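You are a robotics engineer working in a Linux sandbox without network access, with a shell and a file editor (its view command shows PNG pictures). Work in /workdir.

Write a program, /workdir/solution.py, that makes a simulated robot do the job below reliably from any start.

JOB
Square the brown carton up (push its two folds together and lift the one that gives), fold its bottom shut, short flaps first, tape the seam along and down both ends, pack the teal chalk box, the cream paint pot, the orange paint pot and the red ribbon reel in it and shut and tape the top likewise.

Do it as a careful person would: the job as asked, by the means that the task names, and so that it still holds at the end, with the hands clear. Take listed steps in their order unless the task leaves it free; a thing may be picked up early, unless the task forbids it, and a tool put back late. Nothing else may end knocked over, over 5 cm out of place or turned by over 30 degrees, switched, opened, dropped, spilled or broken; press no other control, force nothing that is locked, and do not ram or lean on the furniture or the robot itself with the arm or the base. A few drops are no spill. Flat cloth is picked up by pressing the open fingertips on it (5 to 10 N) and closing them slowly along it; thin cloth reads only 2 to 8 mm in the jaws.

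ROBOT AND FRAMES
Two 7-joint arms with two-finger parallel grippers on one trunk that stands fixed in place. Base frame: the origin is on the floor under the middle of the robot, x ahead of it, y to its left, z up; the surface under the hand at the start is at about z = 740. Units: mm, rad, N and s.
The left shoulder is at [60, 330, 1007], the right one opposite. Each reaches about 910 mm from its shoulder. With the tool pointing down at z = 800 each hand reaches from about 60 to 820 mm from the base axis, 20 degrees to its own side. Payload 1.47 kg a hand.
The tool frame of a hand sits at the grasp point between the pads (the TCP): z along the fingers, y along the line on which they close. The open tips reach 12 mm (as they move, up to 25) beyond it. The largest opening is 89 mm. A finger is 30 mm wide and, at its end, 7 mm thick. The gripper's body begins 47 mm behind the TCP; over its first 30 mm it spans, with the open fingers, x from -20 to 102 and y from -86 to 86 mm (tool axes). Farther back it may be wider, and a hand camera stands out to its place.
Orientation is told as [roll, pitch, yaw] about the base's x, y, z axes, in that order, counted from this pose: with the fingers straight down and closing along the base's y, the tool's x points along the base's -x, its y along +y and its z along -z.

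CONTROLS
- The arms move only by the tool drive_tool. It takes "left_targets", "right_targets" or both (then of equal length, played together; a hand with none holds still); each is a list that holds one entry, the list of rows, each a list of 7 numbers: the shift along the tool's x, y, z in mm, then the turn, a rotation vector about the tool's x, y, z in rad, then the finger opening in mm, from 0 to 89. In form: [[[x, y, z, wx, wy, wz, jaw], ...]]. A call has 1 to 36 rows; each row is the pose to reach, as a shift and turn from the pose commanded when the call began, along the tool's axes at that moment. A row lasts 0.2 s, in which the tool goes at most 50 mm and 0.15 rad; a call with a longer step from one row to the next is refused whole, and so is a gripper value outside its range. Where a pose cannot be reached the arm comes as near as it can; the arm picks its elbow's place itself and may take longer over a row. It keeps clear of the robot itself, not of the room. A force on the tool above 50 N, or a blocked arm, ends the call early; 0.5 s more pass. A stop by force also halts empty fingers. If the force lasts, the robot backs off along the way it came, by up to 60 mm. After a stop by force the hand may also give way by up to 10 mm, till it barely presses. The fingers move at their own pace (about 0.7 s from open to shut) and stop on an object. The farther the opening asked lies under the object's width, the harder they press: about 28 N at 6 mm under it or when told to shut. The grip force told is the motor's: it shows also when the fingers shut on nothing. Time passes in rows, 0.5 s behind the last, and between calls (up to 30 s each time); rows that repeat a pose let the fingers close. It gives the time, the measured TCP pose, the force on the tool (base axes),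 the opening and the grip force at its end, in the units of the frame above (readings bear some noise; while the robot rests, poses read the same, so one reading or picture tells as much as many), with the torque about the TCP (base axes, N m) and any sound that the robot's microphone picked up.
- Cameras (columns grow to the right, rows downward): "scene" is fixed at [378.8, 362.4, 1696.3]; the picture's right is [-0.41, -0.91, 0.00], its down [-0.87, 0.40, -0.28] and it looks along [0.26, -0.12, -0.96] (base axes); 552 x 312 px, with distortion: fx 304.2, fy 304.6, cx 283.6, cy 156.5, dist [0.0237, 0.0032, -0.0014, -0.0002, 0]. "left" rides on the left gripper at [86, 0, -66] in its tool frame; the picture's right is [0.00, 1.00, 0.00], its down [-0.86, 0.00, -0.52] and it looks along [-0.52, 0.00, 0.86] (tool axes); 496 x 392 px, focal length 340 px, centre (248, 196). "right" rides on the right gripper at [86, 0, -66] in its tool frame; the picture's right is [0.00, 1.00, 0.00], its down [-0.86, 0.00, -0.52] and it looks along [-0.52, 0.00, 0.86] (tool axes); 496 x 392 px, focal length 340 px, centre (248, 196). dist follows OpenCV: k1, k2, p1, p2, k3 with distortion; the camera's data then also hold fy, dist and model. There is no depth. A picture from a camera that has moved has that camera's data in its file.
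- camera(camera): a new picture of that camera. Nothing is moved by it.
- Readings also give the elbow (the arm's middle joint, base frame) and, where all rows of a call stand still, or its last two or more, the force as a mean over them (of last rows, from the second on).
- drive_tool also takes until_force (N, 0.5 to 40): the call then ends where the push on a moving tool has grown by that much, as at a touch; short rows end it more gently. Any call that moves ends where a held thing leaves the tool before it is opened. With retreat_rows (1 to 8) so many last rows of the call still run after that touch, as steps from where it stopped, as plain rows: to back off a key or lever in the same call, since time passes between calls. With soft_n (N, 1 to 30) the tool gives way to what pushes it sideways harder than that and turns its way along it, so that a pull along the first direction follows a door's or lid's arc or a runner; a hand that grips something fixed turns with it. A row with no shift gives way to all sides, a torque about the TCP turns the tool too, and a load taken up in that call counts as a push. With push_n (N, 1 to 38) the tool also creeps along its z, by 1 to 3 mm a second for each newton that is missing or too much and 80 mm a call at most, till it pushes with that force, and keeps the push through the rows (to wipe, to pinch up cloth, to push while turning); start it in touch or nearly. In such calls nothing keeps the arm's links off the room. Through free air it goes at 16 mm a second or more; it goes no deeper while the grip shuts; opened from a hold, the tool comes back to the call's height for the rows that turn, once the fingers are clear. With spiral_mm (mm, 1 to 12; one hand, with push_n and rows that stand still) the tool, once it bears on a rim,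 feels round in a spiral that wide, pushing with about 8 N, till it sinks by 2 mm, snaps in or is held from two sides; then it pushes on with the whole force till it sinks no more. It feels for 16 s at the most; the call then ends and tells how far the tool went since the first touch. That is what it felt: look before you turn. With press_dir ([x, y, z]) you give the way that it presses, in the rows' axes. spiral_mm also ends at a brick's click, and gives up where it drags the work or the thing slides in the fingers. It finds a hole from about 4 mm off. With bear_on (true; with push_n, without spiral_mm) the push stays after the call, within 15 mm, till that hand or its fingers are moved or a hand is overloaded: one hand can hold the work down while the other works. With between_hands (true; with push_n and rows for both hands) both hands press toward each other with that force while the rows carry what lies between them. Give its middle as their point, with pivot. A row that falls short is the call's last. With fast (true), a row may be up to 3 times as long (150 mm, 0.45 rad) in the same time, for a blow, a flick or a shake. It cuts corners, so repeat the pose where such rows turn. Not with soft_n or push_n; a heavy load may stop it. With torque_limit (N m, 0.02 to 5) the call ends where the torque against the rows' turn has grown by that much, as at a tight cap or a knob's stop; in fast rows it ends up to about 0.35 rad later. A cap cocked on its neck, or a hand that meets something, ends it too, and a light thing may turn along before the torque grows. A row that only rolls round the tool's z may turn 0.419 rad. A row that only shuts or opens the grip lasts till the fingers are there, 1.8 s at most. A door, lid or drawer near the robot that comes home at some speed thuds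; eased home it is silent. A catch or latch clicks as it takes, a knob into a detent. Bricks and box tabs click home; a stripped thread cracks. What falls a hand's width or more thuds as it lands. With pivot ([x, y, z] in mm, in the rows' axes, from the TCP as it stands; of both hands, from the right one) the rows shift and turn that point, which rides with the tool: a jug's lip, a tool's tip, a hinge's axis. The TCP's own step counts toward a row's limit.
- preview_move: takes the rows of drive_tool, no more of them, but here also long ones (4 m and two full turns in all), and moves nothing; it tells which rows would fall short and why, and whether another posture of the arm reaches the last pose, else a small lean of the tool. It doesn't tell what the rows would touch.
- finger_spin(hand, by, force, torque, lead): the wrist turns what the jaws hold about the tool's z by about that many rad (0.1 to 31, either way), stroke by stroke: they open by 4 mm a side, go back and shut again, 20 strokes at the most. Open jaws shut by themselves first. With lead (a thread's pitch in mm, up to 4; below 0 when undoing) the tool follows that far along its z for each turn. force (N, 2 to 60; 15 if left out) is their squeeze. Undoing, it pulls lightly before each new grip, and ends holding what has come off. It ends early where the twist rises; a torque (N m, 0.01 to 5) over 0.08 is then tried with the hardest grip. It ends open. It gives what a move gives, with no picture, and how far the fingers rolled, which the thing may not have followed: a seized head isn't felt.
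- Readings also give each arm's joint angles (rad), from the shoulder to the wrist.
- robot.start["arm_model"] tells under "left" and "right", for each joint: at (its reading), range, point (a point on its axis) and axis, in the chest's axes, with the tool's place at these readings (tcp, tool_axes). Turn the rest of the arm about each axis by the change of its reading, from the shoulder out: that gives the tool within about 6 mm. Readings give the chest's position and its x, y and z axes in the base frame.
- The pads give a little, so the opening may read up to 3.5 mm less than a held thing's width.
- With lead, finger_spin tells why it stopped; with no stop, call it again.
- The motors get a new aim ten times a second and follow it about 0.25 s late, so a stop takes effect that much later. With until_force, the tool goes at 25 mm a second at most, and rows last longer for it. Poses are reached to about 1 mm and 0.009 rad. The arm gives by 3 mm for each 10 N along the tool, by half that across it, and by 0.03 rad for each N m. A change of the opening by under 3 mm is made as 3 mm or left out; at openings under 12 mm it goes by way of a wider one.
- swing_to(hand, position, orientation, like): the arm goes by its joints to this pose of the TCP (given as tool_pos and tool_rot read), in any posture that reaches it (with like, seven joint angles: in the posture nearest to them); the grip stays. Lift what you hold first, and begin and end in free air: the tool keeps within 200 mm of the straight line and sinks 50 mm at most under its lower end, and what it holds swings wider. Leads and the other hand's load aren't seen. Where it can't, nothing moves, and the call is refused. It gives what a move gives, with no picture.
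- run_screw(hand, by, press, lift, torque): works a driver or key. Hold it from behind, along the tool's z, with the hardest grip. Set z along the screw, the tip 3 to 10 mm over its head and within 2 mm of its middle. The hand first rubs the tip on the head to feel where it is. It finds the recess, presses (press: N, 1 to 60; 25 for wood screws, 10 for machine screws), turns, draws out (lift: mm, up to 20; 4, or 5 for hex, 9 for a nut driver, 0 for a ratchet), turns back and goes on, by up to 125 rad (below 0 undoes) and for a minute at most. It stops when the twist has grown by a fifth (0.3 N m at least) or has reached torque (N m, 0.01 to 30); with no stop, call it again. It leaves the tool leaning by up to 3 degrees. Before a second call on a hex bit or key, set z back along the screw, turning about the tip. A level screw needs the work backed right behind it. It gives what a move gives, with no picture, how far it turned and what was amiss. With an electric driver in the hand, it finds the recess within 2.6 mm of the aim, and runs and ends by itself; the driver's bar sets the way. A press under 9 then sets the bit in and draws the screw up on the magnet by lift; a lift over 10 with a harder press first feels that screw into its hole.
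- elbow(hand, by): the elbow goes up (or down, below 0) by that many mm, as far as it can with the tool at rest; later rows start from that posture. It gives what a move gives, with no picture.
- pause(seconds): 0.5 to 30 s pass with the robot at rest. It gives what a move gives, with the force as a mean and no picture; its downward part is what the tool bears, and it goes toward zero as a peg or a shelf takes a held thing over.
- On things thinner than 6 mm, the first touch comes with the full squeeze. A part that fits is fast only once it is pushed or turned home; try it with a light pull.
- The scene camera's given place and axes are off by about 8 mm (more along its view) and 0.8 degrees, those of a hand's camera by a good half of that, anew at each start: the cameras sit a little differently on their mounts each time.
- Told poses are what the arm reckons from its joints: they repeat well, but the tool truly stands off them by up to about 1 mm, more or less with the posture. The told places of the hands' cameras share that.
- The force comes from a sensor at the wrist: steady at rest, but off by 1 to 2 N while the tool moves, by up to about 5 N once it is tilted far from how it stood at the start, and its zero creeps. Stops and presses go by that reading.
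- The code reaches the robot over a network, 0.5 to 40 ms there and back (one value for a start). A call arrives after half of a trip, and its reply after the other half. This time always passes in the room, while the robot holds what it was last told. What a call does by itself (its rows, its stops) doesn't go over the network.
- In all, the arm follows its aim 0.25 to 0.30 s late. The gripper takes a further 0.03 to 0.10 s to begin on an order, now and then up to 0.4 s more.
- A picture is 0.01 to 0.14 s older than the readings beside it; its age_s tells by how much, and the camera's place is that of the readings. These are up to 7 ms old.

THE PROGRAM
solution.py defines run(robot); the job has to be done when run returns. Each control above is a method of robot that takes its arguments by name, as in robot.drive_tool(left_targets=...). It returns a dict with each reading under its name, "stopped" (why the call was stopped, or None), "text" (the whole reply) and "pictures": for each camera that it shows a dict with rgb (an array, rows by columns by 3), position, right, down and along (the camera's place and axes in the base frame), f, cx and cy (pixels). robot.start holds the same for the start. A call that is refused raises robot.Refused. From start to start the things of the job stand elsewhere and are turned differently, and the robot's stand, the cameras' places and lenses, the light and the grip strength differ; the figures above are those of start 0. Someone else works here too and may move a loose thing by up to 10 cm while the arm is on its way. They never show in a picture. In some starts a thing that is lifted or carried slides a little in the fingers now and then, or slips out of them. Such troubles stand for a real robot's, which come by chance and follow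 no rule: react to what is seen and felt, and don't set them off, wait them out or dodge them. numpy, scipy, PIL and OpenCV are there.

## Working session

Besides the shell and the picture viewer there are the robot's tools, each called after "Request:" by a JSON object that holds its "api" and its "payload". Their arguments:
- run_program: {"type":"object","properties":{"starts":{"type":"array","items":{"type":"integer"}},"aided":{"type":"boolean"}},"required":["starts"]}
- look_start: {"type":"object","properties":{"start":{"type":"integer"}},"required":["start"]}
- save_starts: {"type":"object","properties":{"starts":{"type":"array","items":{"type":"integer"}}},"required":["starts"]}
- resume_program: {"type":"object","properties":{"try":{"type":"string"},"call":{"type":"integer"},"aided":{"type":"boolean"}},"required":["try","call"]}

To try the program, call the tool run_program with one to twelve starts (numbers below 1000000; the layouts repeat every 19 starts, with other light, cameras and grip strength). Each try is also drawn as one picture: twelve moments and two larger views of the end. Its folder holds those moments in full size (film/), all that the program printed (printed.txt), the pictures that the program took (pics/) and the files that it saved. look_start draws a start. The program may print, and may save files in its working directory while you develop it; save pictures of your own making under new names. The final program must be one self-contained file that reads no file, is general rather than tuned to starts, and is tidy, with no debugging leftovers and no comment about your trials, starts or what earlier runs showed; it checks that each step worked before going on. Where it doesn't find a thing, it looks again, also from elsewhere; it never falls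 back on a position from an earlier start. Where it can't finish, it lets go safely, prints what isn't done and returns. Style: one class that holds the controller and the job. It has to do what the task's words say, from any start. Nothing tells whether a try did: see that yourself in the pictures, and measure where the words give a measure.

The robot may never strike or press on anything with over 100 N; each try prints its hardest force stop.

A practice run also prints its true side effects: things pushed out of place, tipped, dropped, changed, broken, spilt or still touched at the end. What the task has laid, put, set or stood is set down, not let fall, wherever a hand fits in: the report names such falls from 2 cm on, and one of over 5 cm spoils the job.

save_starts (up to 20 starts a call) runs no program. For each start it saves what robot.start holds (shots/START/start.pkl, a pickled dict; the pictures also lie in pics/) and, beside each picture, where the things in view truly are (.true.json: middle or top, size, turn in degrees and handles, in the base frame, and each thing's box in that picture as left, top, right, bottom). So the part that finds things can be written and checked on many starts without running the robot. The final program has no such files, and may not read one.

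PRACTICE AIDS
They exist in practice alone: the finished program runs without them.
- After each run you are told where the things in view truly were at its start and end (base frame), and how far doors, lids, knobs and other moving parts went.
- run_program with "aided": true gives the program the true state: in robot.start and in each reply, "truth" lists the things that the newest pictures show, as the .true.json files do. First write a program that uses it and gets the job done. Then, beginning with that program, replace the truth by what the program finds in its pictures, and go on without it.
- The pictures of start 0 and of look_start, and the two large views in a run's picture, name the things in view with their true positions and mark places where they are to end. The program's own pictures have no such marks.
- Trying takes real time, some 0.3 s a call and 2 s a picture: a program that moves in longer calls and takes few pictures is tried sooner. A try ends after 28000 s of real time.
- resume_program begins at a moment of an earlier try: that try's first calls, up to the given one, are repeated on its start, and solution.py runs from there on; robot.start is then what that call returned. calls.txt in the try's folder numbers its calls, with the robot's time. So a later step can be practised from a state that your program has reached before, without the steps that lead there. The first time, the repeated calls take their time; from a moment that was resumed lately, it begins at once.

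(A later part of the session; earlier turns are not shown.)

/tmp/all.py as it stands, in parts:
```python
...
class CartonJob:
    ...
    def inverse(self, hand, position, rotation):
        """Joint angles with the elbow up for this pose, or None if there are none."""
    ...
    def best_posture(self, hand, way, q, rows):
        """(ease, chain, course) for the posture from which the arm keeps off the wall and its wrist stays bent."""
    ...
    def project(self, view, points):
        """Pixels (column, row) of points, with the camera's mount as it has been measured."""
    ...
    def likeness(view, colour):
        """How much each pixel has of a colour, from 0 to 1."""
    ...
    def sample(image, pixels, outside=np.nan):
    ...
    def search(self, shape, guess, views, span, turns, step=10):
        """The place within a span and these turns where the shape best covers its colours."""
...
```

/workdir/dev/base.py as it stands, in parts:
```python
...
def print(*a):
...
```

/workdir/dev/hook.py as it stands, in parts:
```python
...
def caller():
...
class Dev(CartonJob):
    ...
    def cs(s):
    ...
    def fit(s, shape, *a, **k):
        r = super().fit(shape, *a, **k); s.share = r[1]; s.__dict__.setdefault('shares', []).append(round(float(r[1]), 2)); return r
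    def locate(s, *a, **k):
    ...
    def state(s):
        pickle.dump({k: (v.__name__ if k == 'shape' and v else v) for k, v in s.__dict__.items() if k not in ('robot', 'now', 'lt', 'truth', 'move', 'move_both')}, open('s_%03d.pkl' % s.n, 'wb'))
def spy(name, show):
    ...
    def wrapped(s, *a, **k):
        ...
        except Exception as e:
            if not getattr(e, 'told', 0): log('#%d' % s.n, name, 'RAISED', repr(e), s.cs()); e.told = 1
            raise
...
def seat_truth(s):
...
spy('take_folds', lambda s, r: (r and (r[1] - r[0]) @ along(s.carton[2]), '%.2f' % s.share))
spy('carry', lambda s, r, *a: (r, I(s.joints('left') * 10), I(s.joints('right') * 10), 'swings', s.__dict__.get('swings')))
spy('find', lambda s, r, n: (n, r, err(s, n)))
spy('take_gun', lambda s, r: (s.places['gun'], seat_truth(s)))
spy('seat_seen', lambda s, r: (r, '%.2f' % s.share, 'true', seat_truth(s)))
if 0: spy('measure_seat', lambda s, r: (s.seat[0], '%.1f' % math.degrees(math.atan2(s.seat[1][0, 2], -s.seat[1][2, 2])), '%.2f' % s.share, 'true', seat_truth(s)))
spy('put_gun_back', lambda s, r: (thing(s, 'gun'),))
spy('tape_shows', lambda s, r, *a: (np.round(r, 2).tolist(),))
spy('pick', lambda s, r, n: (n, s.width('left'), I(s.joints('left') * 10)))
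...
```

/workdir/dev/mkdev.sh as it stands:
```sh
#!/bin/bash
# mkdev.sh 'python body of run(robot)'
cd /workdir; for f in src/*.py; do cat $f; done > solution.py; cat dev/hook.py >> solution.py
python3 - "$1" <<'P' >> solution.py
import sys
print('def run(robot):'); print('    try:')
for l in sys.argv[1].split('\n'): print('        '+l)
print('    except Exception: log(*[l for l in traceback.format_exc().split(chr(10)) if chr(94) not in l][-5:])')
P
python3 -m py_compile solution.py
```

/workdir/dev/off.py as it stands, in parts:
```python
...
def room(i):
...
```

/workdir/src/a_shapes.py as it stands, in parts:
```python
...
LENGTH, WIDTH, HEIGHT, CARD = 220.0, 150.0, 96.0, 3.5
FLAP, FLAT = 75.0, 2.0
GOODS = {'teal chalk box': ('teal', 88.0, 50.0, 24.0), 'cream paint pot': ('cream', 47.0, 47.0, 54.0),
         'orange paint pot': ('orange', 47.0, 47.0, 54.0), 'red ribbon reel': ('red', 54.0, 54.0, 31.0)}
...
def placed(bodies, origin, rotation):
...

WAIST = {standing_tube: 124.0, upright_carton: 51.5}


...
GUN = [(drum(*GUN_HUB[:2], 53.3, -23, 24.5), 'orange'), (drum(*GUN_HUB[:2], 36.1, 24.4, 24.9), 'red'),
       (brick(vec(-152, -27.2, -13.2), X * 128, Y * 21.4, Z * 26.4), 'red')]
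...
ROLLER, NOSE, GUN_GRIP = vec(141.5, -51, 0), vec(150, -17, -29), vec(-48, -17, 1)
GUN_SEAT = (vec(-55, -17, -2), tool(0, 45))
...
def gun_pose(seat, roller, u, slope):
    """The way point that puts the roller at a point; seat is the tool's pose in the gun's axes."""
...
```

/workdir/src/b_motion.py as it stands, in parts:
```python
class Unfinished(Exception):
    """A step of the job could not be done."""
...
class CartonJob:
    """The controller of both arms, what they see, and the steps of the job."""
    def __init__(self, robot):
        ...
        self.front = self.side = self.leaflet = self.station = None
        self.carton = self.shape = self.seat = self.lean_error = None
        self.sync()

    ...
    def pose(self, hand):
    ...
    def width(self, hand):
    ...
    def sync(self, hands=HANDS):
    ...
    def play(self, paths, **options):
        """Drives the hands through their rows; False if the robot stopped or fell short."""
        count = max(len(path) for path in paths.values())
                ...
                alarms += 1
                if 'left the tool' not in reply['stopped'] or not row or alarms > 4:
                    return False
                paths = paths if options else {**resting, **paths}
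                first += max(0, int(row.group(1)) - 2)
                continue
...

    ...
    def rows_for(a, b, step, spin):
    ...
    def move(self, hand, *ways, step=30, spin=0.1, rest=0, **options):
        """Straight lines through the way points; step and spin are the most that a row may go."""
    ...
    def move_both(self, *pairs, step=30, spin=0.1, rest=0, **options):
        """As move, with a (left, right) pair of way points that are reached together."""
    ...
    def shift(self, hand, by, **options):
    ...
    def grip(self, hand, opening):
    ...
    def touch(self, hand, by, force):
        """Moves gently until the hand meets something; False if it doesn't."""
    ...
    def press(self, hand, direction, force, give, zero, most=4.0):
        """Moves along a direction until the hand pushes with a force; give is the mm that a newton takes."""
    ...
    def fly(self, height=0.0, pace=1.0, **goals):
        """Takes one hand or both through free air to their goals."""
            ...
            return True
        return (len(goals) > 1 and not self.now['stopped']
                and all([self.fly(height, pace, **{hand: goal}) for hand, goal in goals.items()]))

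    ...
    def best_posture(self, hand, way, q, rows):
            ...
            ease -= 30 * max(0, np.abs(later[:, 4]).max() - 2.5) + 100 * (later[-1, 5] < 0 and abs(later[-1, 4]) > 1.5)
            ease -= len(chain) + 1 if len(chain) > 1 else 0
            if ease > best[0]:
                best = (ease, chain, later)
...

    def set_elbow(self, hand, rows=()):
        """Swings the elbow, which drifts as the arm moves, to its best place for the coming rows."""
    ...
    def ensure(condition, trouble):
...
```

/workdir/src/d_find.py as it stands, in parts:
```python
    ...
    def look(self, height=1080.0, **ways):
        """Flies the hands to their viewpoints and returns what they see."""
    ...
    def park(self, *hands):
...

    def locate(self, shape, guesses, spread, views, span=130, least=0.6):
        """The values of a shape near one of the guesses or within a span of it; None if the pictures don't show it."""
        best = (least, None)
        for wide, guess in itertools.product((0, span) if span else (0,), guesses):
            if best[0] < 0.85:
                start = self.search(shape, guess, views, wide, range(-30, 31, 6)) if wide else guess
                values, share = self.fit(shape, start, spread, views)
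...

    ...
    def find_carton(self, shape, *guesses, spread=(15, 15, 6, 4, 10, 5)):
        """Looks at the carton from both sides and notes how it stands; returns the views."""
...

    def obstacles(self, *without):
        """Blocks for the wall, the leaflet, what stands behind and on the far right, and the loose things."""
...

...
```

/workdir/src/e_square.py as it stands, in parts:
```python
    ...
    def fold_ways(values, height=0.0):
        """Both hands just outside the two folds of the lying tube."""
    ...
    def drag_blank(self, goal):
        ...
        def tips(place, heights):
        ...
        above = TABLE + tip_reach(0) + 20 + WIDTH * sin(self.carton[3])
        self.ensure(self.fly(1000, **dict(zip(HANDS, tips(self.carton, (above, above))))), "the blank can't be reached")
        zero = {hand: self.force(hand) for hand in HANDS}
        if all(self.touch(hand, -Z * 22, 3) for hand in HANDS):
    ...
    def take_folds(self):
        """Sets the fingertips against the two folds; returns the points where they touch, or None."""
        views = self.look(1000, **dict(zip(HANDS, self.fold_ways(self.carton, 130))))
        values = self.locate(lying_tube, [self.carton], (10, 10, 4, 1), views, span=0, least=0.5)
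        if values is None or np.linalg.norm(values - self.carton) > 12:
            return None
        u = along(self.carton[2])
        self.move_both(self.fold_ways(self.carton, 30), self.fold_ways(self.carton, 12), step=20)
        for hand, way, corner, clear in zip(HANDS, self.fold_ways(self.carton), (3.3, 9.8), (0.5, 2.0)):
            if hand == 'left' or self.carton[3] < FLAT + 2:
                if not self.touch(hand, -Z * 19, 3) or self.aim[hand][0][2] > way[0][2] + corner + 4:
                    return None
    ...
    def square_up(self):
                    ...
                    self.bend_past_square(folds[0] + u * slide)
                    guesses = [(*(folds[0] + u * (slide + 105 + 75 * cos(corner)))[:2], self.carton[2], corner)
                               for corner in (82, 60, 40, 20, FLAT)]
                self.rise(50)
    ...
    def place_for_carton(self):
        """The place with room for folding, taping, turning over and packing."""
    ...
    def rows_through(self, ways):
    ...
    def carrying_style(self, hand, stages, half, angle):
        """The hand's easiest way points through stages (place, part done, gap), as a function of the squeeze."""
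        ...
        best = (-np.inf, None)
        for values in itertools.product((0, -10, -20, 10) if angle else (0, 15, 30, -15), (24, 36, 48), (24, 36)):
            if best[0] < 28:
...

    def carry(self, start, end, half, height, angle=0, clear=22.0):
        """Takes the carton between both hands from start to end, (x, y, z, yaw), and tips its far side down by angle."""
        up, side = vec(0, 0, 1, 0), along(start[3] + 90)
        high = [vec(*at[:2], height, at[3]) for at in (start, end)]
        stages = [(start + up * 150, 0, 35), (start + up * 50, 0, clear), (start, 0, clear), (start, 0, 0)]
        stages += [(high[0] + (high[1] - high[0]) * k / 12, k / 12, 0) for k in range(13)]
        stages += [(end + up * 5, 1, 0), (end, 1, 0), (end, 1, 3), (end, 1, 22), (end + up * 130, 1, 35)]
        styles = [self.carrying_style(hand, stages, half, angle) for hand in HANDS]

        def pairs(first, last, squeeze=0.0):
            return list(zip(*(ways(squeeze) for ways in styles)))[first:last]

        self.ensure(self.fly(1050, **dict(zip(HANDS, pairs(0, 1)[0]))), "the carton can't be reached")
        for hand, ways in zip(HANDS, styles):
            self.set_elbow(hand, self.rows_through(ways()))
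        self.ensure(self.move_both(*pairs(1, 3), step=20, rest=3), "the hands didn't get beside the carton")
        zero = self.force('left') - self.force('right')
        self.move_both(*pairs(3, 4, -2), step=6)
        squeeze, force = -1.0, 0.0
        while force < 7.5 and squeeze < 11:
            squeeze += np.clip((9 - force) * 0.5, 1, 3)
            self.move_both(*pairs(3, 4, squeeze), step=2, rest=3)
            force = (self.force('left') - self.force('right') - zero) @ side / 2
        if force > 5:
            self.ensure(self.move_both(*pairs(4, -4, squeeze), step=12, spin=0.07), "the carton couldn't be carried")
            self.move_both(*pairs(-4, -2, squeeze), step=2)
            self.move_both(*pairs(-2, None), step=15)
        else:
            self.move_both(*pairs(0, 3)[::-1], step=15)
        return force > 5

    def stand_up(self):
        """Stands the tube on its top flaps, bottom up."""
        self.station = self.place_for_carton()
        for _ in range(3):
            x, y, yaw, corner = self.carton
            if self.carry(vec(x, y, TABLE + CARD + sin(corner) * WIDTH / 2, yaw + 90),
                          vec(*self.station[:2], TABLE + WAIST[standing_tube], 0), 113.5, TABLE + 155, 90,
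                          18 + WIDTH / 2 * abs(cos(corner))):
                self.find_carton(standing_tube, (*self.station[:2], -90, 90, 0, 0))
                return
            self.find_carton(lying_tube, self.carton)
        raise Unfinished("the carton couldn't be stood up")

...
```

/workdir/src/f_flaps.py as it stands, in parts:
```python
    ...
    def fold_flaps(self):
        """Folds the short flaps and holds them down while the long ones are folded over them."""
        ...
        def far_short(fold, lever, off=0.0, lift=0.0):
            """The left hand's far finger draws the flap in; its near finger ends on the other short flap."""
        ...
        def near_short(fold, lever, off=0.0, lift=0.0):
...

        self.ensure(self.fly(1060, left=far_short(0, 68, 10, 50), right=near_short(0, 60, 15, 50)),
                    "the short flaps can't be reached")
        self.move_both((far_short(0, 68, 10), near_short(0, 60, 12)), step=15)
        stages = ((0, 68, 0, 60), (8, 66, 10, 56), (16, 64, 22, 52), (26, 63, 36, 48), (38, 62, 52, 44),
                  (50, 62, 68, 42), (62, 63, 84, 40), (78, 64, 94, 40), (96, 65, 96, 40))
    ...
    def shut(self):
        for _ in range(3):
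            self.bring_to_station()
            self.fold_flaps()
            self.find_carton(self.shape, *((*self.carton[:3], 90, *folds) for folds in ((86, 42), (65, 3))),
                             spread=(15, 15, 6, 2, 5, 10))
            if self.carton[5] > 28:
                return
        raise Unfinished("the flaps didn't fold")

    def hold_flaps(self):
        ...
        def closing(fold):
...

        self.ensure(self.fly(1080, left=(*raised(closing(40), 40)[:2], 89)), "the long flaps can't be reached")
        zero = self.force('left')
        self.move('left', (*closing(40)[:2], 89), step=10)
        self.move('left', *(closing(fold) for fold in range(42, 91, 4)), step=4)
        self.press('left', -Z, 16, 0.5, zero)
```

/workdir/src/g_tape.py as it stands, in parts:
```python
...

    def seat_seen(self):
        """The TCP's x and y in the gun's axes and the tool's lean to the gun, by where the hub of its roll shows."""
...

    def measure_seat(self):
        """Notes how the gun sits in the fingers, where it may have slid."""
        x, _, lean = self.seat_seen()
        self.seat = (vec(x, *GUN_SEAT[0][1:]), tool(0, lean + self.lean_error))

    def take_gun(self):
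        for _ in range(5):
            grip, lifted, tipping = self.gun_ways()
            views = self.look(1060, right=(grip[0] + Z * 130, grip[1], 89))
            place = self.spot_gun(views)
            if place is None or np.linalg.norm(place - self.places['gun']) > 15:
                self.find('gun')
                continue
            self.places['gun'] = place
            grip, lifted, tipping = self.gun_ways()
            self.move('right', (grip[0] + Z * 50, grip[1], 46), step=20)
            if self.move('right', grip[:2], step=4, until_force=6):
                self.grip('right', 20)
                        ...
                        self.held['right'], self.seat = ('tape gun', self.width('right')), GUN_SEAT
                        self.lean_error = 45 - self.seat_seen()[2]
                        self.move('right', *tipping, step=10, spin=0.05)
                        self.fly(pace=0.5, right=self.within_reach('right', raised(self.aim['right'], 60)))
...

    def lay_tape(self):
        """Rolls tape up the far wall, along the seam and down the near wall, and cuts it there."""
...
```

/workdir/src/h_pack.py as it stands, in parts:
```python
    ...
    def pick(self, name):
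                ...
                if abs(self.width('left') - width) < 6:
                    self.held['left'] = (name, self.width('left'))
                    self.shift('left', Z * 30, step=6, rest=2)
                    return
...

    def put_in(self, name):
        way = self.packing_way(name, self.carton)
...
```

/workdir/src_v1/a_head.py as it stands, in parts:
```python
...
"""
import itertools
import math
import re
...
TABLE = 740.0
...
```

View /workdir/pics/m.png

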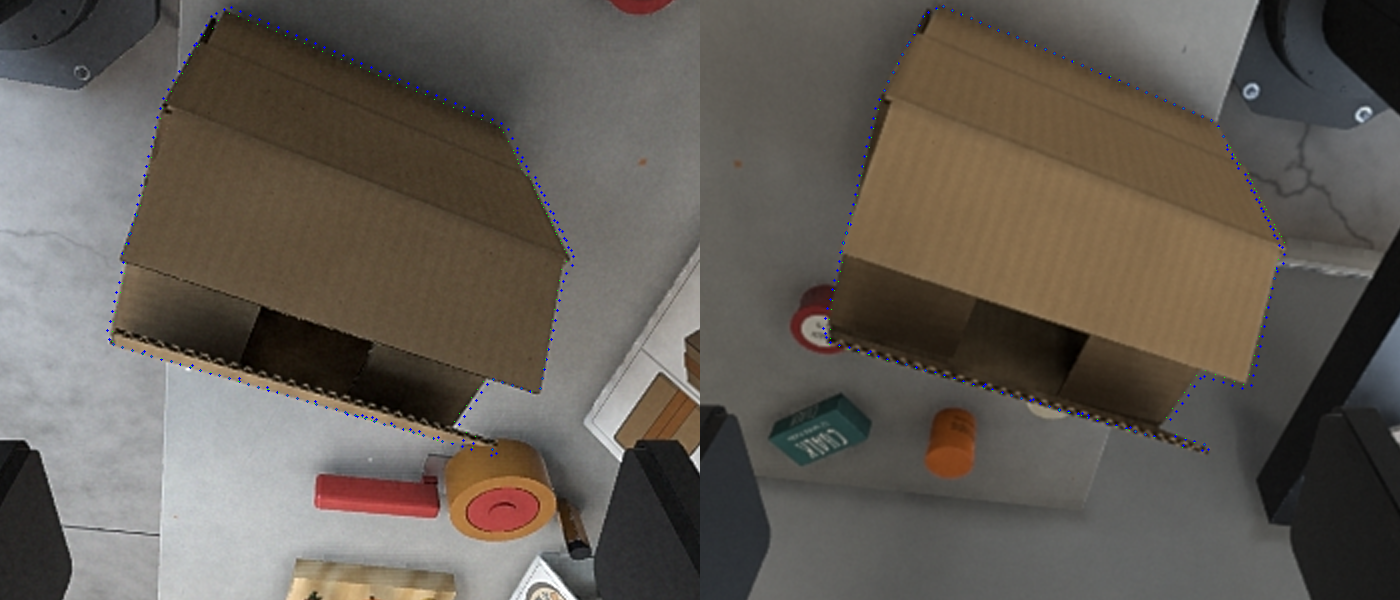

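```bash
cd /workdir; python3 - <<'E'
import re
def sub(f,a,b,n=1):
    p='src/'+f; s=open(p).read(); assert s.count(a)>=1,(f,a); assert n!=1 or s.count(a)==1,(f,a,s.count(a)); open(p,'w').write(s.replace(a,b))

# motion
sub('b_motion.py','''        self.carton = self.shape = self.seat = self.lean_error = None
''','''        self.carton = self.shape = self.earlier = self.doubted = self.seat = None
''')
sub('b_motion.py','''        """Drives the hands through their rows; False if the robot stopped or fell short."""''','''        """Drives the hands through their rows; False if they fell short or ended at a touch that was felt for."""''')
sub('b_motion.py','''                if 'left the tool' not in reply['stopped'] or not row or alarms > 4:
                    return False
''','''                if 'left the tool' not in reply['stopped'] or not row or alarms > 4:
                    self.ensure('until_force' in options, "a hand met something")
                    return False
''')
sub('b_motion.py','''        return (len(goals) > 1 and not self.now['stopped']
                and all([self.fly(height, pace, **{hand: goal}) for hand, goal in goals.items()]))''','''        return len(goals) > 1 and all([self.fly(height, pace, **{hand: goal}) for hand, goal in goals.items()])''')
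sub('b_motion.py','''            ease -= len(chain) + 1 if len(chain) > 1 else 0
''','''            ease -= 100 * max(0, np.abs(later[:, 6]).max() - 2.8) + (len(chain) + 1 if len(chain) > 1 else 0)
''')

# finding
sub('d_find.py','''views, span=130, least=0.6):''','''views, span=130):''')
sub('d_find.py','''        best = (least, None)
        for wide''','''        best = (0.5, None)
        for wide''')
sub('e_square.py',''', views, span=0, least=0.5)''',''', views, span=0)''')
sub('d_find.py','''    def obstacles(self, *without):''','''    def find_carton_afresh(self):
        """Looks for the carton however its walls and flaps stand, as it is thought to lie or else as it lay before."""
        for shape, values in filter(None, ((self.shape, self.carton), self.earlier)):
            try:
                return self.find_carton(shape, values, *((*values[:3], *form) for form in FORMS[shape]))
            except Unfinished:
                continue
        raise Unfinished("the carton wasn't found again")

    def check_carton(self, *hands):
        """Makes sure that nobody has moved the carton; a doubt that a closer look has cleared isn't raised again."""
        views = [self.view(hand) for hand in hands]
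        values, share = self.fit(self.shape, self.carton, (10, 10, 4, 2, 3, 3)[:len(self.carton)], views, (16, 8, 4))
        if share < 0.4 or np.linalg.norm((values - self.carton)[:3] * (1, 1, 2)) > 10:
            cleared = self.doubted is not None and np.linalg.norm(self.doubted - self.carton[:3]) < 6
            self.doubted = None if cleared else self.carton[:3].copy()
            self.ensure(cleared, "the carton has been moved")

    def approach(self, height, **ways):
        """Flies the hands to where they begin their work on the carton."""
        self.ensure(self.fly(height, **ways), "the carton can't be reached")
        self.check_carton(*ways)

    def feel_down(self, *pairs):
        """Lowers both hands gently through room that should be free."""
        self.ensure(self.move_both(*pairs, step=5, until_force=7), "the hands didn't get to the carton")

    def obstacles(self, *without):''')
sub('a_shapes.py','''WAIST = {standing_tube: 124.0, upright_carton: 51.5}
''','''WAIST = {standing_tube: 124.0, carton_on_end: 113.5, upright_carton: 51.5}
# How the walls and flaps may stand: the values that follow a shape's place.
OPEN, SHORT_FOLDED, FOLDED, TAPED = (90, 0, 0), (90, 65, 3), (90, 86, 42), (90, 90, 90)
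FORMS = {lying_tube: [(82,), (60,), (40,), (20,), (FLAT,)], carton_on_end: [],
         standing_tube: [OPEN, SHORT_FOLDED, FOLDED, TAPED], upright_carton: [OPEN, SHORT_FOLDED, FOLDED, TAPED]}
''')

# squaring
sub('e_square.py','''        self.ensure(self.fly(1000, **dict(zip(HANDS, tips(self.carton, (above, above))))), "the blank can't be reached")
''','''        self.approach(1000, **dict(zip(HANDS, tips(self.carton, (above + 130, above + 130)))))
        self.move_both(tips(self.carton, (above + 50, above + 50)), step=20)
        self.feel_down(tips(self.carton, (above, above)))
''')
sub('e_square.py','''        views = self.look(1000, **dict(zip(HANDS, self.fold_ways(self.carton, 130))))
        values = self.locate(lying_tube, [self.carton], (10, 10, 4, 1), views, span=0)
        if values is None or np.linalg.norm(values - self.carton) > 12:
            return None
        u = along(self.carton[2])
        self.move_both(self.fold_ways(self.carton, 30), self.fold_ways(self.carton, 12), step=20)
''','''        u = along(self.carton[2])
        self.approach(1000, **dict(zip(HANDS, self.fold_ways(self.carton, 130))))
        self.move_both(self.fold_ways(self.carton, 60), step=20)
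        self.feel_down(self.fold_ways(self.carton, 12))
''')
sub('d_find.py','''    def locate(self, shape, guesses, spread, views, span=130):
        """The values of a shape near one of the guesses or within a span of it; None if the pictures don't show it."""''','''    def locate(self, shape, guesses, spread, views):
        """The values of a shape at one of the guesses or round about; None if the pictures don't show it."""''')
sub('d_find.py','''        for wide, guess in itertools.product((0, span) if span else (0,), guesses):
            if best[0] < 0.85:
                start = self.search(shape, guess, views, wide, range(-30, 31, 6)) if wide else guess''','''        for wide, guess in itertools.product((False, True), guesses):
            if best[0] < (0.7 if wide else 0.85):
                start = self.search(shape, guess, views, 130, range(-36, 37, 6)) if wide else guess''')
sub('e_square.py','''                    guesses = [(*(folds[0] + u * (slide + 105 + 75 * cos(corner)))[:2], self.carton[2], corner)
                               for corner in (82, 60, 40, 20, FLAT)]''','''                    guesses = [(*(folds[0] + u * (slide + 105 + 75 * cos(corner)))[:2], self.carton[2], corner)
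                               for corner, in FORMS[lying_tube]]''')
sub('e_square.py','''(0, -10, -20, 10) if angle else (0, 15, 30, -15)''','''(0, -10, -20, 10) if angle else (0, 15, -15, 30, -30)''')
s=open('src/e_square.py').read()
i=s.index('    def carry(self, start, end')
s=s[:i]+'''    def carry(self, start, end, half, height, angle=0, clear=22.0):
        """Takes the carton between both hands from start to end, (x, y, z, yaw), and tips its far side down by angle."""
        up, side = vec(0, 0, 1, 0), along(start[3] + 90)
        high = [vec(*at[:2], height, at[3]) for at in (start, end)]
        stages = [(start + up * 150, 0, 35), (start + up * 50, 0, clear), (start, 0, clear), (start, 0, 0)]
        stages += [(high[0] + (high[1] - high[0]) * k / 12, k / 12, 0) for k in range(13)]
        stages += [(end + up * 5, 1, 0), (end, 1, 0), (end, 1, 3), (end, 1, 22), (end + up * 130, 1, 35)]
        styles = [self.carrying_style(hand, stages, half, angle) for hand in HANDS]

        def pairs(first, last, squeeze=0.0):
            return list(zip(*(ways(squeeze) for ways in styles)))[first:last]

        def distance(pair):
            return sum(self.rows_for(self.aim[hand], way, 1, 0.01) for hand, way in zip(HANDS, pair))

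        self.ensure(self.fly(1050, **dict(zip(HANDS, pairs(0, 1)[0]))), "the carton can't be reached")
        for hand, ways in zip(HANDS, styles):
            self.set_elbow(hand, self.rows_through(ways()))
        self.check_carton(*HANDS)
        squeeze, force = -1.0, 0.0
        try:
            self.feel_down(*pairs(1, 3))
            self.move_both(*pairs(2, 3), rest=3)
            zero = self.force('left') - self.force('right')
            self.move_both(*pairs(3, 4, -2), step=6)
            while force < 7.5 and squeeze < 11:
                squeeze += np.clip((9 - force) * 0.5, 1, 3)
                self.move_both(*pairs(3, 4, squeeze), step=2, rest=3)
                force = (self.force('left') - self.force('right') - zero) @ side / 2
            self.ensure(force > 5, "the hands didn't get hold of the carton")
            self.ensure(self.move_both(*pairs(4, -4, squeeze), step=12, spin=0.07), "the carton couldn't be carried")
        except Unfinished:
            passed = pairs(0, -4, squeeze)
            self.move_both(*passed[np.argmin([distance(pair) for pair in passed])::-1], step=10, spin=0.07)
            raise
        self.move_both(*pairs(-4, -2, squeeze), step=2)
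        self.move_both(*pairs(-2, None), step=15)

    def find_carried(self, shape, values):
        self.earlier = (self.shape, self.carton)
        self.shape, self.carton = shape, vec(*values)
        self.find_carton(shape, values)
        self.earlier = None

    def stand_up(self):
        """Stands the tube on its top flaps, bottom up."""
        if self.shape is lying_tube:
            self.square_up()
            self.station = self.place_for_carton()
            x, y, yaw, corner = self.carton
            self.carry(vec(x, y, TABLE + CARD + sin(corner) * WIDTH / 2, yaw + 90),
                       vec(*self.station[:2], TABLE + WAIST[standing_tube], 0), 113.5, TABLE + 155, 90,
                       18 + WIDTH / 2 * abs(cos(corner)))
            self.find_carried(standing_tube, (*self.station[:2], -90, *OPEN))

    def bring_to_station(self):
        """Sets the carton on its place; from far round it is first held by its ends and turned halfway."""
        level = TABLE + WAIST[self.shape] + 10
        halfway = sum(heading(self.station - self.chain[hand]['point'][0]) for hand in HANDS) / 2 - 45
        for _ in range(4):
            place = self.carton[:3]
            if np.linalg.norm(place[:2] - self.station[:2]) < 14 and abs(place[2] - self.station[2]) < 3:
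                return
            across, half, goal = (90, 113.5, halfway) if place[2] < halfway - 5 else (0, 78.5, self.station[2])
            self.carry(vec(*place[:2], level, place[2] + across), vec(*self.station[:2], level, goal + across),
                       half, level + 12)
            self.find_carried(self.shape, (*self.station[:2], goal, *self.carton[3:]))
        raise Unfinished("the carton couldn't be brought to its place")

    def turn_over(self):
        """Tips the carton onto its far end and from there onto its taped bottom."""
        for before, after, form in ((standing_tube, carton_on_end, ()), (carton_on_end, upright_carton, OPEN)):
            if self.shape is before:
                self.carry(vec(*self.carton[:2], TABLE + WAIST[before], self.carton[2]),
                           vec(*self.station[:2], TABLE + WAIST[after], self.station[2]), 78.5, TABLE + 178, 90)
                self.find_carried(after, (*self.station, *form))

'''
open('src/e_square.py','w').write(s)

# flaps
sub('f_flaps.py','''        self.ensure(self.fly(1060, left=far_short(0, 68, 10, 50), right=near_short(0, 60, 15, 50)),
                    "the short flaps can't be reached")
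        self.move_both((far_short(0, 68, 10), near_short(0, 60, 12)), step=15)
''','''        self.approach(1060, left=far_short(0, 68, 10, 90), right=near_short(0, 60, 15, 90))
        self.feel_down((far_short(0, 68, 10), near_short(0, 60, 12)))
''')
sub('f_flaps.py','''        for _ in range(3):
            self.bring_to_station()
            self.fold_flaps()
            self.find_carton(self.shape, *((*self.carton[:3], 90, *folds) for folds in ((86, 42), (65, 3))),
                             spread=(15, 15, 6, 2, 5, 10))
            if self.carton[5] > 28:
                return
        raise Unfinished("the flaps didn't fold")
''','''        self.bring_to_station()
        if self.carton[5] < 28:
            self.fold_flaps()
            self.find_carton(self.shape, *((*self.carton[:3], *form) for form in (FOLDED, SHORT_FOLDED)),
                             spread=(15, 15, 6, 2, 5, 10))
            self.ensure(self.carton[5] > 28, "the flaps didn't fold")
''')
sub('f_flaps.py','''        self.ensure(self.fly(1080, left=(*raised(closing(40), 40)[:2], 89)), "the long flaps can't be reached")
        zero = self.force('left')
        self.move('left', (*closing(40)[:2], 89), step=10)
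''','''        self.approach(1080, left=(*raised(closing(40), 90)[:2], 89))
        zero = self.force('left')
        self.ensure(self.move('left', (*closing(40)[:2], 89), step=5, until_force=7), "the long flaps stand too high")
''')

# taping
s=open('src/g_tape.py').read()
i=s.index('    def seat_seen(self)'); k=s.index('    def take_gun')
s=s[:i]+'''    def measure_seat(self):
        """Notes how the gun sits in the fingers, where it may have slid, by where the hub of its roll shows."""
        position, rotation = self.pose('right')

        def hub(values):
            basis = rotation @ tool(0, values[3]).T
            return placed(GUN[1:2], position - basis @ values[:3], basis)

        views = [{**self.view('right'), 'darkest': -9}]
        for back, lean in itertools.product((0, 12, -10, 24, 36), (45, 35, 55)):
            values, share = self.fit(hub, (*(GUN_SEAT[0] - X * back), lean), (10, 3, 4, 4), views, (40, 20, 10, 4))
            if share > 0.7:
                self.seat = (vec(values[0], GUN_SEAT[0][1], values[2]), tool(0, values[3]))
                return
        raise Unfinished("the tape gun doesn't sit in the hand as it should")

'''+s[k:]
open('src/g_tape.py','w').write(s)
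sub('g_tape.py','''                        self.lean_error = 45 - self.seat_seen()[2]
''','')
s=open('src/g_tape.py').read()
i=s.index('    def lay_tape(self)')
s=s[:i]+'''    def roller_way(self, s, h, slope, aside=0.0):
        """The hand with the roller at s along the seam, h over the carton's top and aside to the seam's left."""
        top, u, v = axes(self.carton, WAIST[self.shape] + HEIGHT / 2 + CARD)
        return gun_pose(self.seat, top + u * s + v * aside + Z * h, u, slope)

    def lay_tape(self):
        """Rolls tape up the far wall, along the seam and down the near wall, and cuts it there."""
        top, u, v = axes(self.carton, WAIST[self.shape] + HEIGHT / 2 + CARD)

        def roll(*stages, step=8, spin=0.08, **options):
            ways = [self.roller_way(*stage) for stage in stages]
            self.ensure(self.move('right', *ways, step=step, spin=spin, rest=3, **options), "the tape gun didn't get along")
            return self.force('right') - zero

        def wall_press(side, h, slope, s, give):
            for _ in range(5):
                missing = 5.2 - side * roll((side * s, h, slope), step=4) @ u
                if abs(missing) < 0.3:
                    break
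                s -= np.clip(missing * give, -7, 7)
            self.ensure(missing < 1.2, "the tape gun didn't meet the carton's wall")
            return s

        zero = self.force('right')
        roll((137, 30, 88), step=15)
        roll((137, -62, 88), until_force=6)
        zero = self.force('right')
        s = wall_press(1, -62, 88, 118, 2.3)
        roll((s, -8, 88))
        roll(*((s + ds, h, 88) for ds, h in ((0.5, 0.6), (1.5, 4), (2.2, 7), (1.3, 9), (-1.4, 10.5), (-5.5, 11))), step=4)
        level = 14.5
        for s, slope in ((103, 88), (103, 88), (80, 86), (55, 84), (20, 70), (-30, 60), (-70, 55), (-108, 50)):
            give = 0.45 + 2.1 * cos(slope + 9) ** 2
            level += (roll((s, level - 7.5 * give, slope))[2] - 7.5) * give
            if s == 55:
                start = self.aim['left'][0]
                self.move('left', (start + Z * 30, None, 44), (start + Z * 60 + v * 170,), step=25)
        rotation = frame(-Z * cos(20) - v * sin(20), u)
        corner = (top + v * 45 + u * 30 - rotation @ vec(0, -9, tip_reach(0)), rotation, 0)
        self.move('left', raised(corner, 60), raised(corner, 6), step=20, rest=3)
        self.press('left', -Z, 15, 0.4, self.force('left'), 6)
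        roll((-112, 24, 50), (-132, 14, 36), (-134, -12, 34), step=6, spin=0.05)
        zero = self.force('right')
        s = wall_press(-1, -12, 34, 121.5, 1.4)
        for h in (-30, -55):
            s -= (5.2 + roll((-s, h, 34)) @ u) * 1.4
        self.heard = []
        for slope in range(38, 63, 4):
            if np.linalg.norm(roll((-s, -55, slope))) > 9 or any('snap' in sound for sound in self.heard):
                break

    def withdraw_gun(self):
        """Takes the gun off the carton, lets go of the carton and brings the gun to its right side."""
        top, u, v = axes(self.carton, WAIST[self.shape] + HEIGHT / 2 + CARD)
        basis = self.aim['right'][1] @ self.seat[1].T
        s, aside, h = (self.aim['right'][0] + basis @ (ROLLER - self.seat[0]) - top) @ np.column_stack([u, v, Z])
        slope = math.degrees(math.acos(basis[:, 0] @ u))
        if h < 0:
            s, h = np.sign(s) * 152, h + 10
        self.move('right', self.roller_way(s, h, slope, aside), self.roller_way(s, 45, slope, aside), step=15)
        self.shift('left', Z * 60, step=20)
        self.park('left')
        self.move('right', self.roller_way(max(s, 40), 50, 80, -170), step=20, spin=0.06)

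    def tape_shows(self, views):
        """Whether the pictures show tape along the seam and down both ends."""
        top, u, _ = axes(self.carton, WAIST[self.shape] + HEIGHT / 2 + CARD)
        stretches = [([top + u * s for s in range(-100, 101, 10)], 0.85)]
        stretches += [([top + u * s - Z * h for h in range(10, 41, 5)], 0.55) for s in (-114, 114)]
        self.shown = [max(np.mean(self.sample(self.likeness(view, 'orange'), self.project(view, np.array(points)), 0) > 0.65)
                    for view in views) for points, _ in stretches]
        return all(share > least for share, (_, least) in zip(self.shown, stretches))

    def tape(self):
        self.shut()
        self.park('left')
        self.take_gun()
        self.hold_flaps()
        self.ensure(self.fly(1000, 0.6, right=self.roller_way(137, 30, 88, -170)), "the tape gun can't be brought to the carton")
        self.measure_seat()
        self.ensure(self.seat[0][0] > GUN_SEAT[0][0] - 18, "the tape gun has slid too far")
        try:
            self.lay_tape()
        finally:
            self.withdraw_gun()
        self.measure_seat()
        self.put_gun_back()
        views = self.find_carton(self.shape, *((*self.carton[:3], *form) for form in (TAPED, FOLDED)),
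                                 spread=(15, 15, 6, 2, 1, 2))
        self.ensure(self.tape_shows(views), "the tape doesn't run along the seam and down both ends")

'''
open('src/g_tape.py','w').write(s)

# packing and the whole
s=open('src/h_pack.py').read()
i=s.index('    def put_in(self, name)')
s=s[:i]+'''    def set_down(self, way):
        """Lowers what the left hand holds until it stands at a way point, and lets go of it."""
        self.ensure(self.move('left', (way[0] + Z * 10,), step=10, until_force=5), "something is in the way")
        self.touch('left', -Z * 18, 2.5)
        del self.held['left']
        self.grip('left', way[2])
        self.move('left', (vec(*way[0][:2], 985),), step=15)

    def put_in(self, name):
        way = self.packing_way(name, self.carton)
        self.ensure(self.fly(990, 0.8, left=(vec(*way[0][:2], 985), way[1], 0)), f"the {name} can't be brought over the carton")
        self.check_carton('right')
        self.set_down(way)
        del self.places[name]

    def pack(self):
        self.bring_to_station()
        self.fly(1080, right=viewpoint(axes(self.carton, 80)[0], -85, 42, 450))
        for name in GOODS:
            if name in self.places:
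                self.pick(name)
                self.put_in(name)
        self.find_carton(self.shape, self.carton)

    # The whole job

    def let_go(self):
        """Puts back what the hands hold and takes them clear."""
        self.sync()
        if 'left' in self.held:
            self.fly(990, 0.8, left=(*raised(self.taken, 60)[:2], 0))
            self.set_down(self.taken)
        self.shift('left', Z * 40, step=15)
        if 'right' in self.held:
            self.put_gun_back()
        self.shift('right', Z * 40, step=15)

    def attempt(self, step):
        """Does a step; after trouble it lets go, looks for the carton afresh and tries again."""
        for left in range(4, -1, -1):
            try:
                if left < 4 and self.shape:
                    self.let_go()
                    self.find_carton_afresh()
                return step()
            except (Unfinished, self.robot.Refused):
                if not left:
                    raise

    def work(self):
        steps = [('finding the things', self.survey), ('squaring the carton up', self.square_up),
                 ('standing it up', self.stand_up),
                 ('shutting the bottom', self.shut), ('taping the bottom', self.tape),
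                 ('turning it over', self.turn_over), ('packing', self.pack),
                 ('shutting the top', self.shut), ('taping the top', self.tape)]
        for index, (_, step) in enumerate(steps):
            try:
                self.attempt(step)
            except (Unfinished, self.robot.Refused) as trouble:
                print(f'Stopped: {trouble}. Not done: ' + ', '.join(name for name, _ in steps[index:]) + '.')
                break
        with contextlib.suppress(Unfinished, self.robot.Refused):
            self.let_go()
            self.park(*HANDS)


def run(robot):
    CartonJob(robot).work()
'''
open('src/h_pack.py','w').write(s)
sub('h_pack.py','''                    self.held['left'] = (name, self.width('left'))
''','''                    self.held['left'], self.taken = (name, self.width('left')), way
''')
sub('b_motion.py','self.doubted = self.seat = None','self.doubted = self.seat = self.taken = None')
sub('a_head.py','import itertools\n','import contextlib\nimport itertools\n')

# hook
s=open('dev/hook.py').read()
s=s.replace("spy('seat_seen', lambda s, r: (r, '%.2f' % s.share, 'true', seat_truth(s)))\nif 0: ","")
s=s.replace("spy('tape_shows', lambda s, r, *a: (np.round(r, 2).tolist(),))","spy('tape_shows', lambda s, r, *a: (np.round(s.shown, 2).tolist(),))\nspy('check_carton', lambda s, r, *a: ('%.2f' % s.share, (s.last - s.carton)[:3], caller()[:0]))\nspy('let_go', lambda s, r: ())\nfor n in ('square_up', 'stand_up', 'shut', 'tape', 'turn_over', 'pack'): spy(n, lambda s, r: ('OK',))")
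s=s.replace("s.share = r[1];","s.share = r[1]; s.last = r[0];")
s=s.replace("name, 'RAISED', repr(e), s.cs())","name, 'RAISED', repr(e), '%.2f' % s.__dict__.get('share', 0), s.__dict__.get('last'), s.cs())")
s=s.replace("spy('carry', lambda s, r, *a: (r, ","spy('carry', lambda s, r, *a: (True, ")
s=s.replace("for k, v in s.__dict__.items() if k not in (","for k, v in s.__dict__.items() if k not in ('earlier', ")
open('dev/hook.py','w').write(s)
E
grep -n "def open_tube" -A22 src/e_square.py | tail -5; cat dev/t14.py
```

```text
112-            return False
113-        return self.move('right', palm(hinge + u * (slide + 7) + Z * 144.5, u, 15, camera=-1), step=3)
114-
115-    def bend_past_square(self, corner):
116-        """The left hand takes over on the upper wall and leans the tube over, so that it springs back to square."""
from off import *
np.set_printoptions(precision=1)
class Done(Exception): pass
for i in map(int,sys.argv[1:]):
    j=job(i); r=pickle.load(open(f'/workdir/sv/{i}/room.pkl','rb'))
    j.front,j.side,j.leaflet,j.carton,j.places=r['front'],r['side'],r['leaflet'],vec(*r['blank']),r['places']
    g=j.place_for_blank(); st=j.place_for_carton(); rs=j.carrying_style
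    def spy(h,stages,half,angle):
        t=time.time(); w=rs(h,stages,half,angle); f=dict(zip(w.__code__.co_freevars,w.__closure__))["way"].cell_contents; st_=[c.cell_contents for n,c in zip(f.__code__.co_freevars,f.__closure__) if n in('pitch','first','last')]
        W=w(); rows=[row for a,b in zip(W,W[1:]) for row in j.between(a,b,j.rows_for(a,b,25,.1))]
        e,ch,C=j.best_posture(h,W[0],j.inverse(h,*W[0][:2]),rows)
        room=j.gap(np.vstack([j.hand_balls(*r) for r in rows]+[j.arm_balls(h,q) for q in C[::3]]),j.obstacles())
        out.append('%s%s e%.0f r%.0f q3 %.1f q5 %.1f q6 %.1f'%(h[0],st_,e,room,abs(C[:,2]).max(),abs(C[:,4]).max(),C[:,5].min())); T.append(time.time()-t)
        if h=='right': raise Done
    j.carrying_style=spy; T=[]
    m=axes(g)[0]+along(g[2])*(SLIDE-15)
    print(i,g.round(),st,j.leaflet[0],j.side)
    for a in ((vec(*st[:2],874,0),vec(*st[:2],874,38),113.5,886),(vec(*st[:2],874,-52),vec(*st[:2],874,-25),78.5,886),(vec(*st[:2],874,-25),vec(*st[:2],874,0),78.5,886),(vec(*st[:2],864,0),vec(*st[:2],853,0),78.5,920,90),(vec(*st[:2],801,-5),vec(*st[:2],801,-25),78.5,813)):
        out=[]
        try: j.carry(*a)
        except Done: print('    ',' | '.join(out),'%.0fs'%sum(T[-2:]))
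```

```bash
cd /workdir; cat > dev/t14.py <<'E'
from off import *
class Done(Exception): pass
for i in map(int,sys.argv[1:]):
    j=room(i); st=j.station=j.place_for_carton(); rs=j.carrying_style
    def spy(h,stages,half,angle):
        w=rs(h,stages,half,angle); f=dict(zip(w.__code__.co_freevars,w.__closure__))["way"].cell_contents; st_=[c.cell_contents for n,c in zip(f.__code__.co_freevars,f.__closure__) if n in('pitch',)]
        W=w(); rows=j.rows_through(W)
        e,ch,C=j.best_posture(h,W[0],j.inverse(h,*W[0][:2]),rows)
        out.append('%s%s e%.0f q7 %.2f'%(h[0],st_[0],e,abs(C[:,6]).max()))
        if h=='right': raise Done
    j.carrying_style=spy; out=[]
    m=sum(heading(st-j.chain[h]['point'][0]) for h in HANDS)/2-45
    for a in ((vec(*st[:2],874,0),vec(*st[:2],874,m+90),113.5,886),(vec(*st[:2],874,m),vec(*st[:2],874,st[2]),78.5,886)):
        try: j.carry(*a)
        except Done: pass
    print(i,st,'%.0f'%m,' | '.join(out))
E
cd dev; (python3 t14.py 0 1 2 3 4 5 6 7 8 > /tmp/a & python3 t14.py 9 10 11 12 13 14 15 16 17 18 > /tmp/b; wait; cat /tmp/a /tmp/b)
```

```text
0 [511.  45. -14.] -41 l-15 e0 q7 2.43 | r15 e-2 q7 1.58 | l0 e0 q7 1.32 | r-15 e0 q7 2.58
1 [440.  90. -14.] -37 l0 e-2 q7 2.52 | r0 e0 q7 1.80 | l0 e0 q7 1.24 | r-15 e-0 q7 2.69
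2 [440.  60. -14.] -40 l0 e-2 q7 2.55 | r0 e0 q7 1.73 | l0 e0 q7 1.30 | r-15 e-1 q7 2.70
3 [485.  60. -14.] -40 l-15 e0 q7 2.43 | r0 e0 q7 1.70 | l0 e0 q7 1.29 | r-15 e0 q7 2.62
4 [500.  45. -14.] -41 l-15 e0 q7 2.43 | r0 e0 q7 1.66 | l0 e0 q7 1.32 | r-15 e0 q7 2.60
5 [513.  45. -14.] -41 l-15 e0 q7 2.43 | r15 e-2 q7 1.58 | l0 e0 q7 1.32 | r-15 e0 q7 2.58
6 [497.  90. -14.] -37 l-15 e0 q7 2.40 | r15 e0 q7 1.37 | l0 e0 q7 1.24 | r-15 e0 q7 2.60
7 [547.  75. -10.] -39 l-15 e0 q7 2.40 | r30 e0 q7 0.70 | l0 e0 q7 1.32 | r-15 e0 q7 2.54
8 [509.  45. -14.] -41 l-15 e0 q7 2.43 | r15 e0 q7 1.27 | l0 e0 q7 1.32 | r-15 e0 q7 2.59
9 [491.  45. -14.] -41 l-15 e0 q7 2.44 | r0 e0 q7 1.67 | l0 e0 q7 1.32 | r-15 e0 q7 2.61
10 [462.  60. -14.] -40 l0 e-2 q7 2.53 | r0 e0 q7 1.72 | l0 e0 q7 1.30 | r-15 e0 q7 2.66
11 [546.  75. -10.] -39 l-15 e0 q7 2.40 | r15 e-2 q7 1.63 | l0 e0 q7 1.32 | r-15 e0 q7 2.55
12 [470.  60. -14.] -40 l-15 e0 q7 2.44 | r0 e0 q7 1.71 | l0 e0 q7 1.30 | r-15 e0 q7 2.64
13 [440.  60. -14.] -40 l0 e-2 q7 2.55 | r0 e0 q7 1.73 | l0 e0 q7 1.30 | r-15 e-1 q7 2.70
14 [440.  60. -14.] -40 l0 e-2 q7 2.55 | r0 e0 q7 1.73 | l0 e0 q7 1.30 | r-15 e-1 q7 2.70
15 [500.  45. -14.] -41 l-15 e0 q7 2.43 | r0 e0 q7 1.66 | l0 e0 q7 1.32 | r-15 e0 q7 2.60
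16 [485.  60. -14.] -40 l-15 e0 q7 2.43 | r0 e0 q7 1.70 | l0 e0 q7 1.29 | r-15 e0 q7 2.62
17 [511.  45. -14.] -41 l-15 e0 q7 2.43 | r15 e-2 q7 1.58 | l0 e0 q7 1.32 | r-15 e0 q7 2.58
18 [440. 120. -10.] -35 l-15 e0 q7 2.42 | r0 e0 q7 1.86 | l0 e0 q7 1.24 | r-15 e0 q7 2.68
```

```bash
cd /workdir; dev/mkdev.sh "j=Dev(robot); j.work()"
```

```text
(no output)
```

Request:
{"api": "run_program", "payload": {"starts": [15,16], "aided": true}}

```text
start 15: the program ran to its end; ended at 986 s after 406 calls; force stops 0; side effects: none; picture: runs/066_start15/film.png
truly, at the start (base frame, mm): brown carton middle [557.0, 173.0, 742.0], turned -110.0 degrees; teal chalk box middle [396.0, 341.0, 752.0], turned 107.0 degrees; brown carton inside top [517.0, 187.0, 818.0], turned -110.0 degrees; cream paint pot middle [457.0, 469.0, 767.0], turned 103.0 degrees; orange paint pot middle [552.0, 428.0, 767.0], turned 108.0 degrees; red ribbon reel middle [724.0, 413.0, 755.0], turned -141.0 degrees; brown carton back bottom flap middle [425.0, 61.0, 751.0], turned to 0.0 degrees (shut 90.0, open 0.0); brown carton back wall middle [506.0, 32.0, 751.0], turned to 178.0 degrees (shut 90.0, open 0.0); brown carton left bottom flap middle [491.0, 234.0, 748.0], turned to 0.0 degrees (shut 90.0, open 0.0); brown carton front bottom flap middle [476.0, 202.0, 742.0], turned to 0.0 degrees (shut 90.0, open 0.0); brown carton back top flap middle [587.0, 3.0, 751.0], turned to 0.0 degrees (shut 90.0, open 0.0); brown carton left wall middle [569.0, 206.0, 748.0], turned to 2.0 degrees (shut 90.0, open 0.0); brown carton front top flap middle [638.0, 144.0, 742.0], turned to 0.0 degrees (shut 90.0, open 0.0); brown carton left top flap middle [646.0, 178.0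, 748.0], turned to 0.0 degrees (shut 90.0, open 0.0)
truly, at the end (base frame, mm): brown carton middle [498.0, -31.0, 790.0], turned 166.0 degrees; brown carton right top flap middle [445.0, 61.0, 834.0], turned to 90.0 degrees (shut 90.0, open 0.0); brown carton right wall middle [408.0, 70.0, 790.0], turned to 89.9 degrees (shut 90.0, open 0.0); brown carton back top flap middle [526.0, 81.0, 838.0], turned to 90.3 degrees (shut 90.0, open 0.0); red rose pick middle [475.0, -457.0, 777.0], turned -27.0 degrees; brown carton back wall middle [535.0, 118.0, 790.0], turned to 90.1 degrees (shut 90.0, open 0.0); brown carton front top flap middle [507.0, 6.0, 838.0], turned to 90.2 degrees (shut 90.0, open 0.0); orange pumpkin pick middle [550.0, -458.0, 782.0], turned -121.0 degrees; orange pumpkin pick middle [478.0, -530.0, 782.0], turned 20.0 degrees; brown carton left top flap middle [588.0, 26.0, 834.0], turned to 90.0 degrees (shut 90.0, open 0.0); red tape gun middle [599.0, -236.0, 769.0], turned 5.0 degrees
truly, parts that move: brown carton back bottom flap turns from 90 (shut) to 0 (open) degrees: 0 at the start, 0 to 90.3 on the way, 90 at the end; brown carton back wall turns from 90 (shut) to 0 (open) degrees: 178 at the start, 45 to 178 on the way, 90.1 at the end; brown carton left bottom flap turns from 90 (shut) to 0 (open) degrees: 0 at the start, 0 to 90.4 on the way, 89.7 at the end; brown carton front bottom flap turns from 90 (shut) to 0 (open) degrees: 0 at the start, -1.4 to 90.3 on the way, 90 at the end; brown carton back top flap turns from 90 (shut) to 0 (open) degrees: 0 at the start, -0.1 to 90.3 on the way, 90.3 at the end; brown carton left wall turns from 90 (shut) to 0 (open) degrees: 2 at the start, 2 to 135 on the way, 89.9 at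 the end; brown carton front top flap turns from 90 (shut) to 0 (open) degrees: 0 at the start, -2.3 to 90.3 on the way, 90.2 at the end; brown carton left top flap turns from 90 (shut) to 0 (open) degrees: 0 at the start, 0 to 90 on the way, 90 at the end

start 16: the program ran to its end; ended at 999 s after 415 calls; force stops 0; side effects: none; picture: runs/066_start16/film.png
truly, at the start (base frame, mm): brown carton middle [485.0, 150.0, 742.0], turned -90.0 degrees; teal chalk box middle [566.0, 488.0, 752.0], turned -26.0 degrees; brown carton inside top [443.0, 150.0, 818.0], turned -90.0 degrees; cream paint pot middle [349.0, 390.0, 767.0], turned -175.0 degrees; orange paint pot middle [674.0, 435.0, 767.0], turned -33.0 degrees; red ribbon reel middle [712.0, 340.0, 755.0], turned -7.0 degrees; brown carton back wall middle [485.0, 0.0, 751.0], turned to 178.0 degrees (shut 90.0, open 0.0); brown carton back bottom flap middle [399.0, 0.0, 751.0], turned to 0.0 degrees (shut 90.0, open 0.0); brown carton front bottom flap middle [399.0, 150.0, 742.0], turned to 0.0 degrees (shut 90.0, open 0.0); brown carton left wall middle [485.0, 185.0, 748.0], turned to 2.0 degrees (shut 90.0, open 0.0); brown carton left bottom flap middle [403.0, 185.0, 748.0], turned to 0.0 degrees (shut 90.0, open 0.0); brown carton back top flap middle [571.0, 0.0, 751.0], turned to 0.0 degrees (shut 90.0, open 0.0); brown carton front top flap middle [571.0, 150.0, 742.0], turned to 0.0 degrees (shut 90.0, open 0.0); brown carton left top flap middle [567.0, 185.0, 748.0], turned to 0.0 degrees (shut 90.0, open 0.0); carton leaflet middle [824.0, 75.0, 873.0], turned -90.0 degrees; red tape gun middle [519.0, -246.0, 769.0], turned 10.0 degrees
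truly, at the end (base frame, mm): brown carton middle [469.0, -15.0, 790.0], turned 166.0 degrees; brown carton right top flap middle [416.0, 77.0, 834.0], turned to 90.0 degrees (shut 90.0, open 0.0); brown carton back top flap middle [497.0, 97.0, 838.0], turned to 90.3 degrees (shut 90.0, open 0.0); brown carton right wall middle [379.0, 86.0, 790.0], turned to 89.8 degrees (shut 90.0, open 0.0); brown carton back wall middle [506.0, 134.0, 790.0], turned to 90.2 degrees (shut 90.0, open 0.0); brown carton front top flap middle [479.0, 22.0, 838.0], turned to 90.2 degrees (shut 90.0, open 0.0); red rose pick middle [475.0, -457.0, 777.0], turned -27.0 degrees; red tape gun middle [521.0, -250.0, 769.0], turned 10.0 degrees; brown carton left top flap middle [559.0, 41.0, 834.0], turned to 90.0 degrees (shut 90.0, open 0.0); orange pumpkin pick middle [550.0, -458.0, 782.0], turned -121.0 degrees; orange pumpkin pick middle [478.0, -530.0, 782.0], turned 20.0 degrees
truly, parts that move: brown carton back wall turns from 90 (shut) to 0 (open) degrees: 178 at the start, 45 to 178 on the way, 90.2 at the end; brown carton back bottom flap turns from 90 (shut) to 0 (open) degrees: 0 at the start, 0 to 90.3 on the way, 90 at the end; brown carton front bottom flap turns from 90 (shut) to 0 (open) degrees: 0 at the start, -0.8 to 90.3 on the way, 90 at the end; brown carton left wall turns from 90 (shut) to 0 (open) degrees: 2 at the start, 2 to 135 on the way, 89.8 at the end; brown carton left bottom flap turns from 90 (shut) to 0 (open) degrees: 0 at the start, 0 to 91.5 on the way, 89.7 at the end; brown carton back top flap turns from 90 (shut) to 0 (open) degrees: 0 at the start, -0.1 to 90.3 on the way, 90.3 at the end; brown carton front top flap turns from 90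 (shut) to 0 (open) degrees: 0 at the start, -2.3 to 90.3 on the way, 90.2 at the end; brown carton left top flap turns from 90 (shut) to 0 (open) degrees: 0 at the start, 0 to 91 on the way, 90 at the end
```

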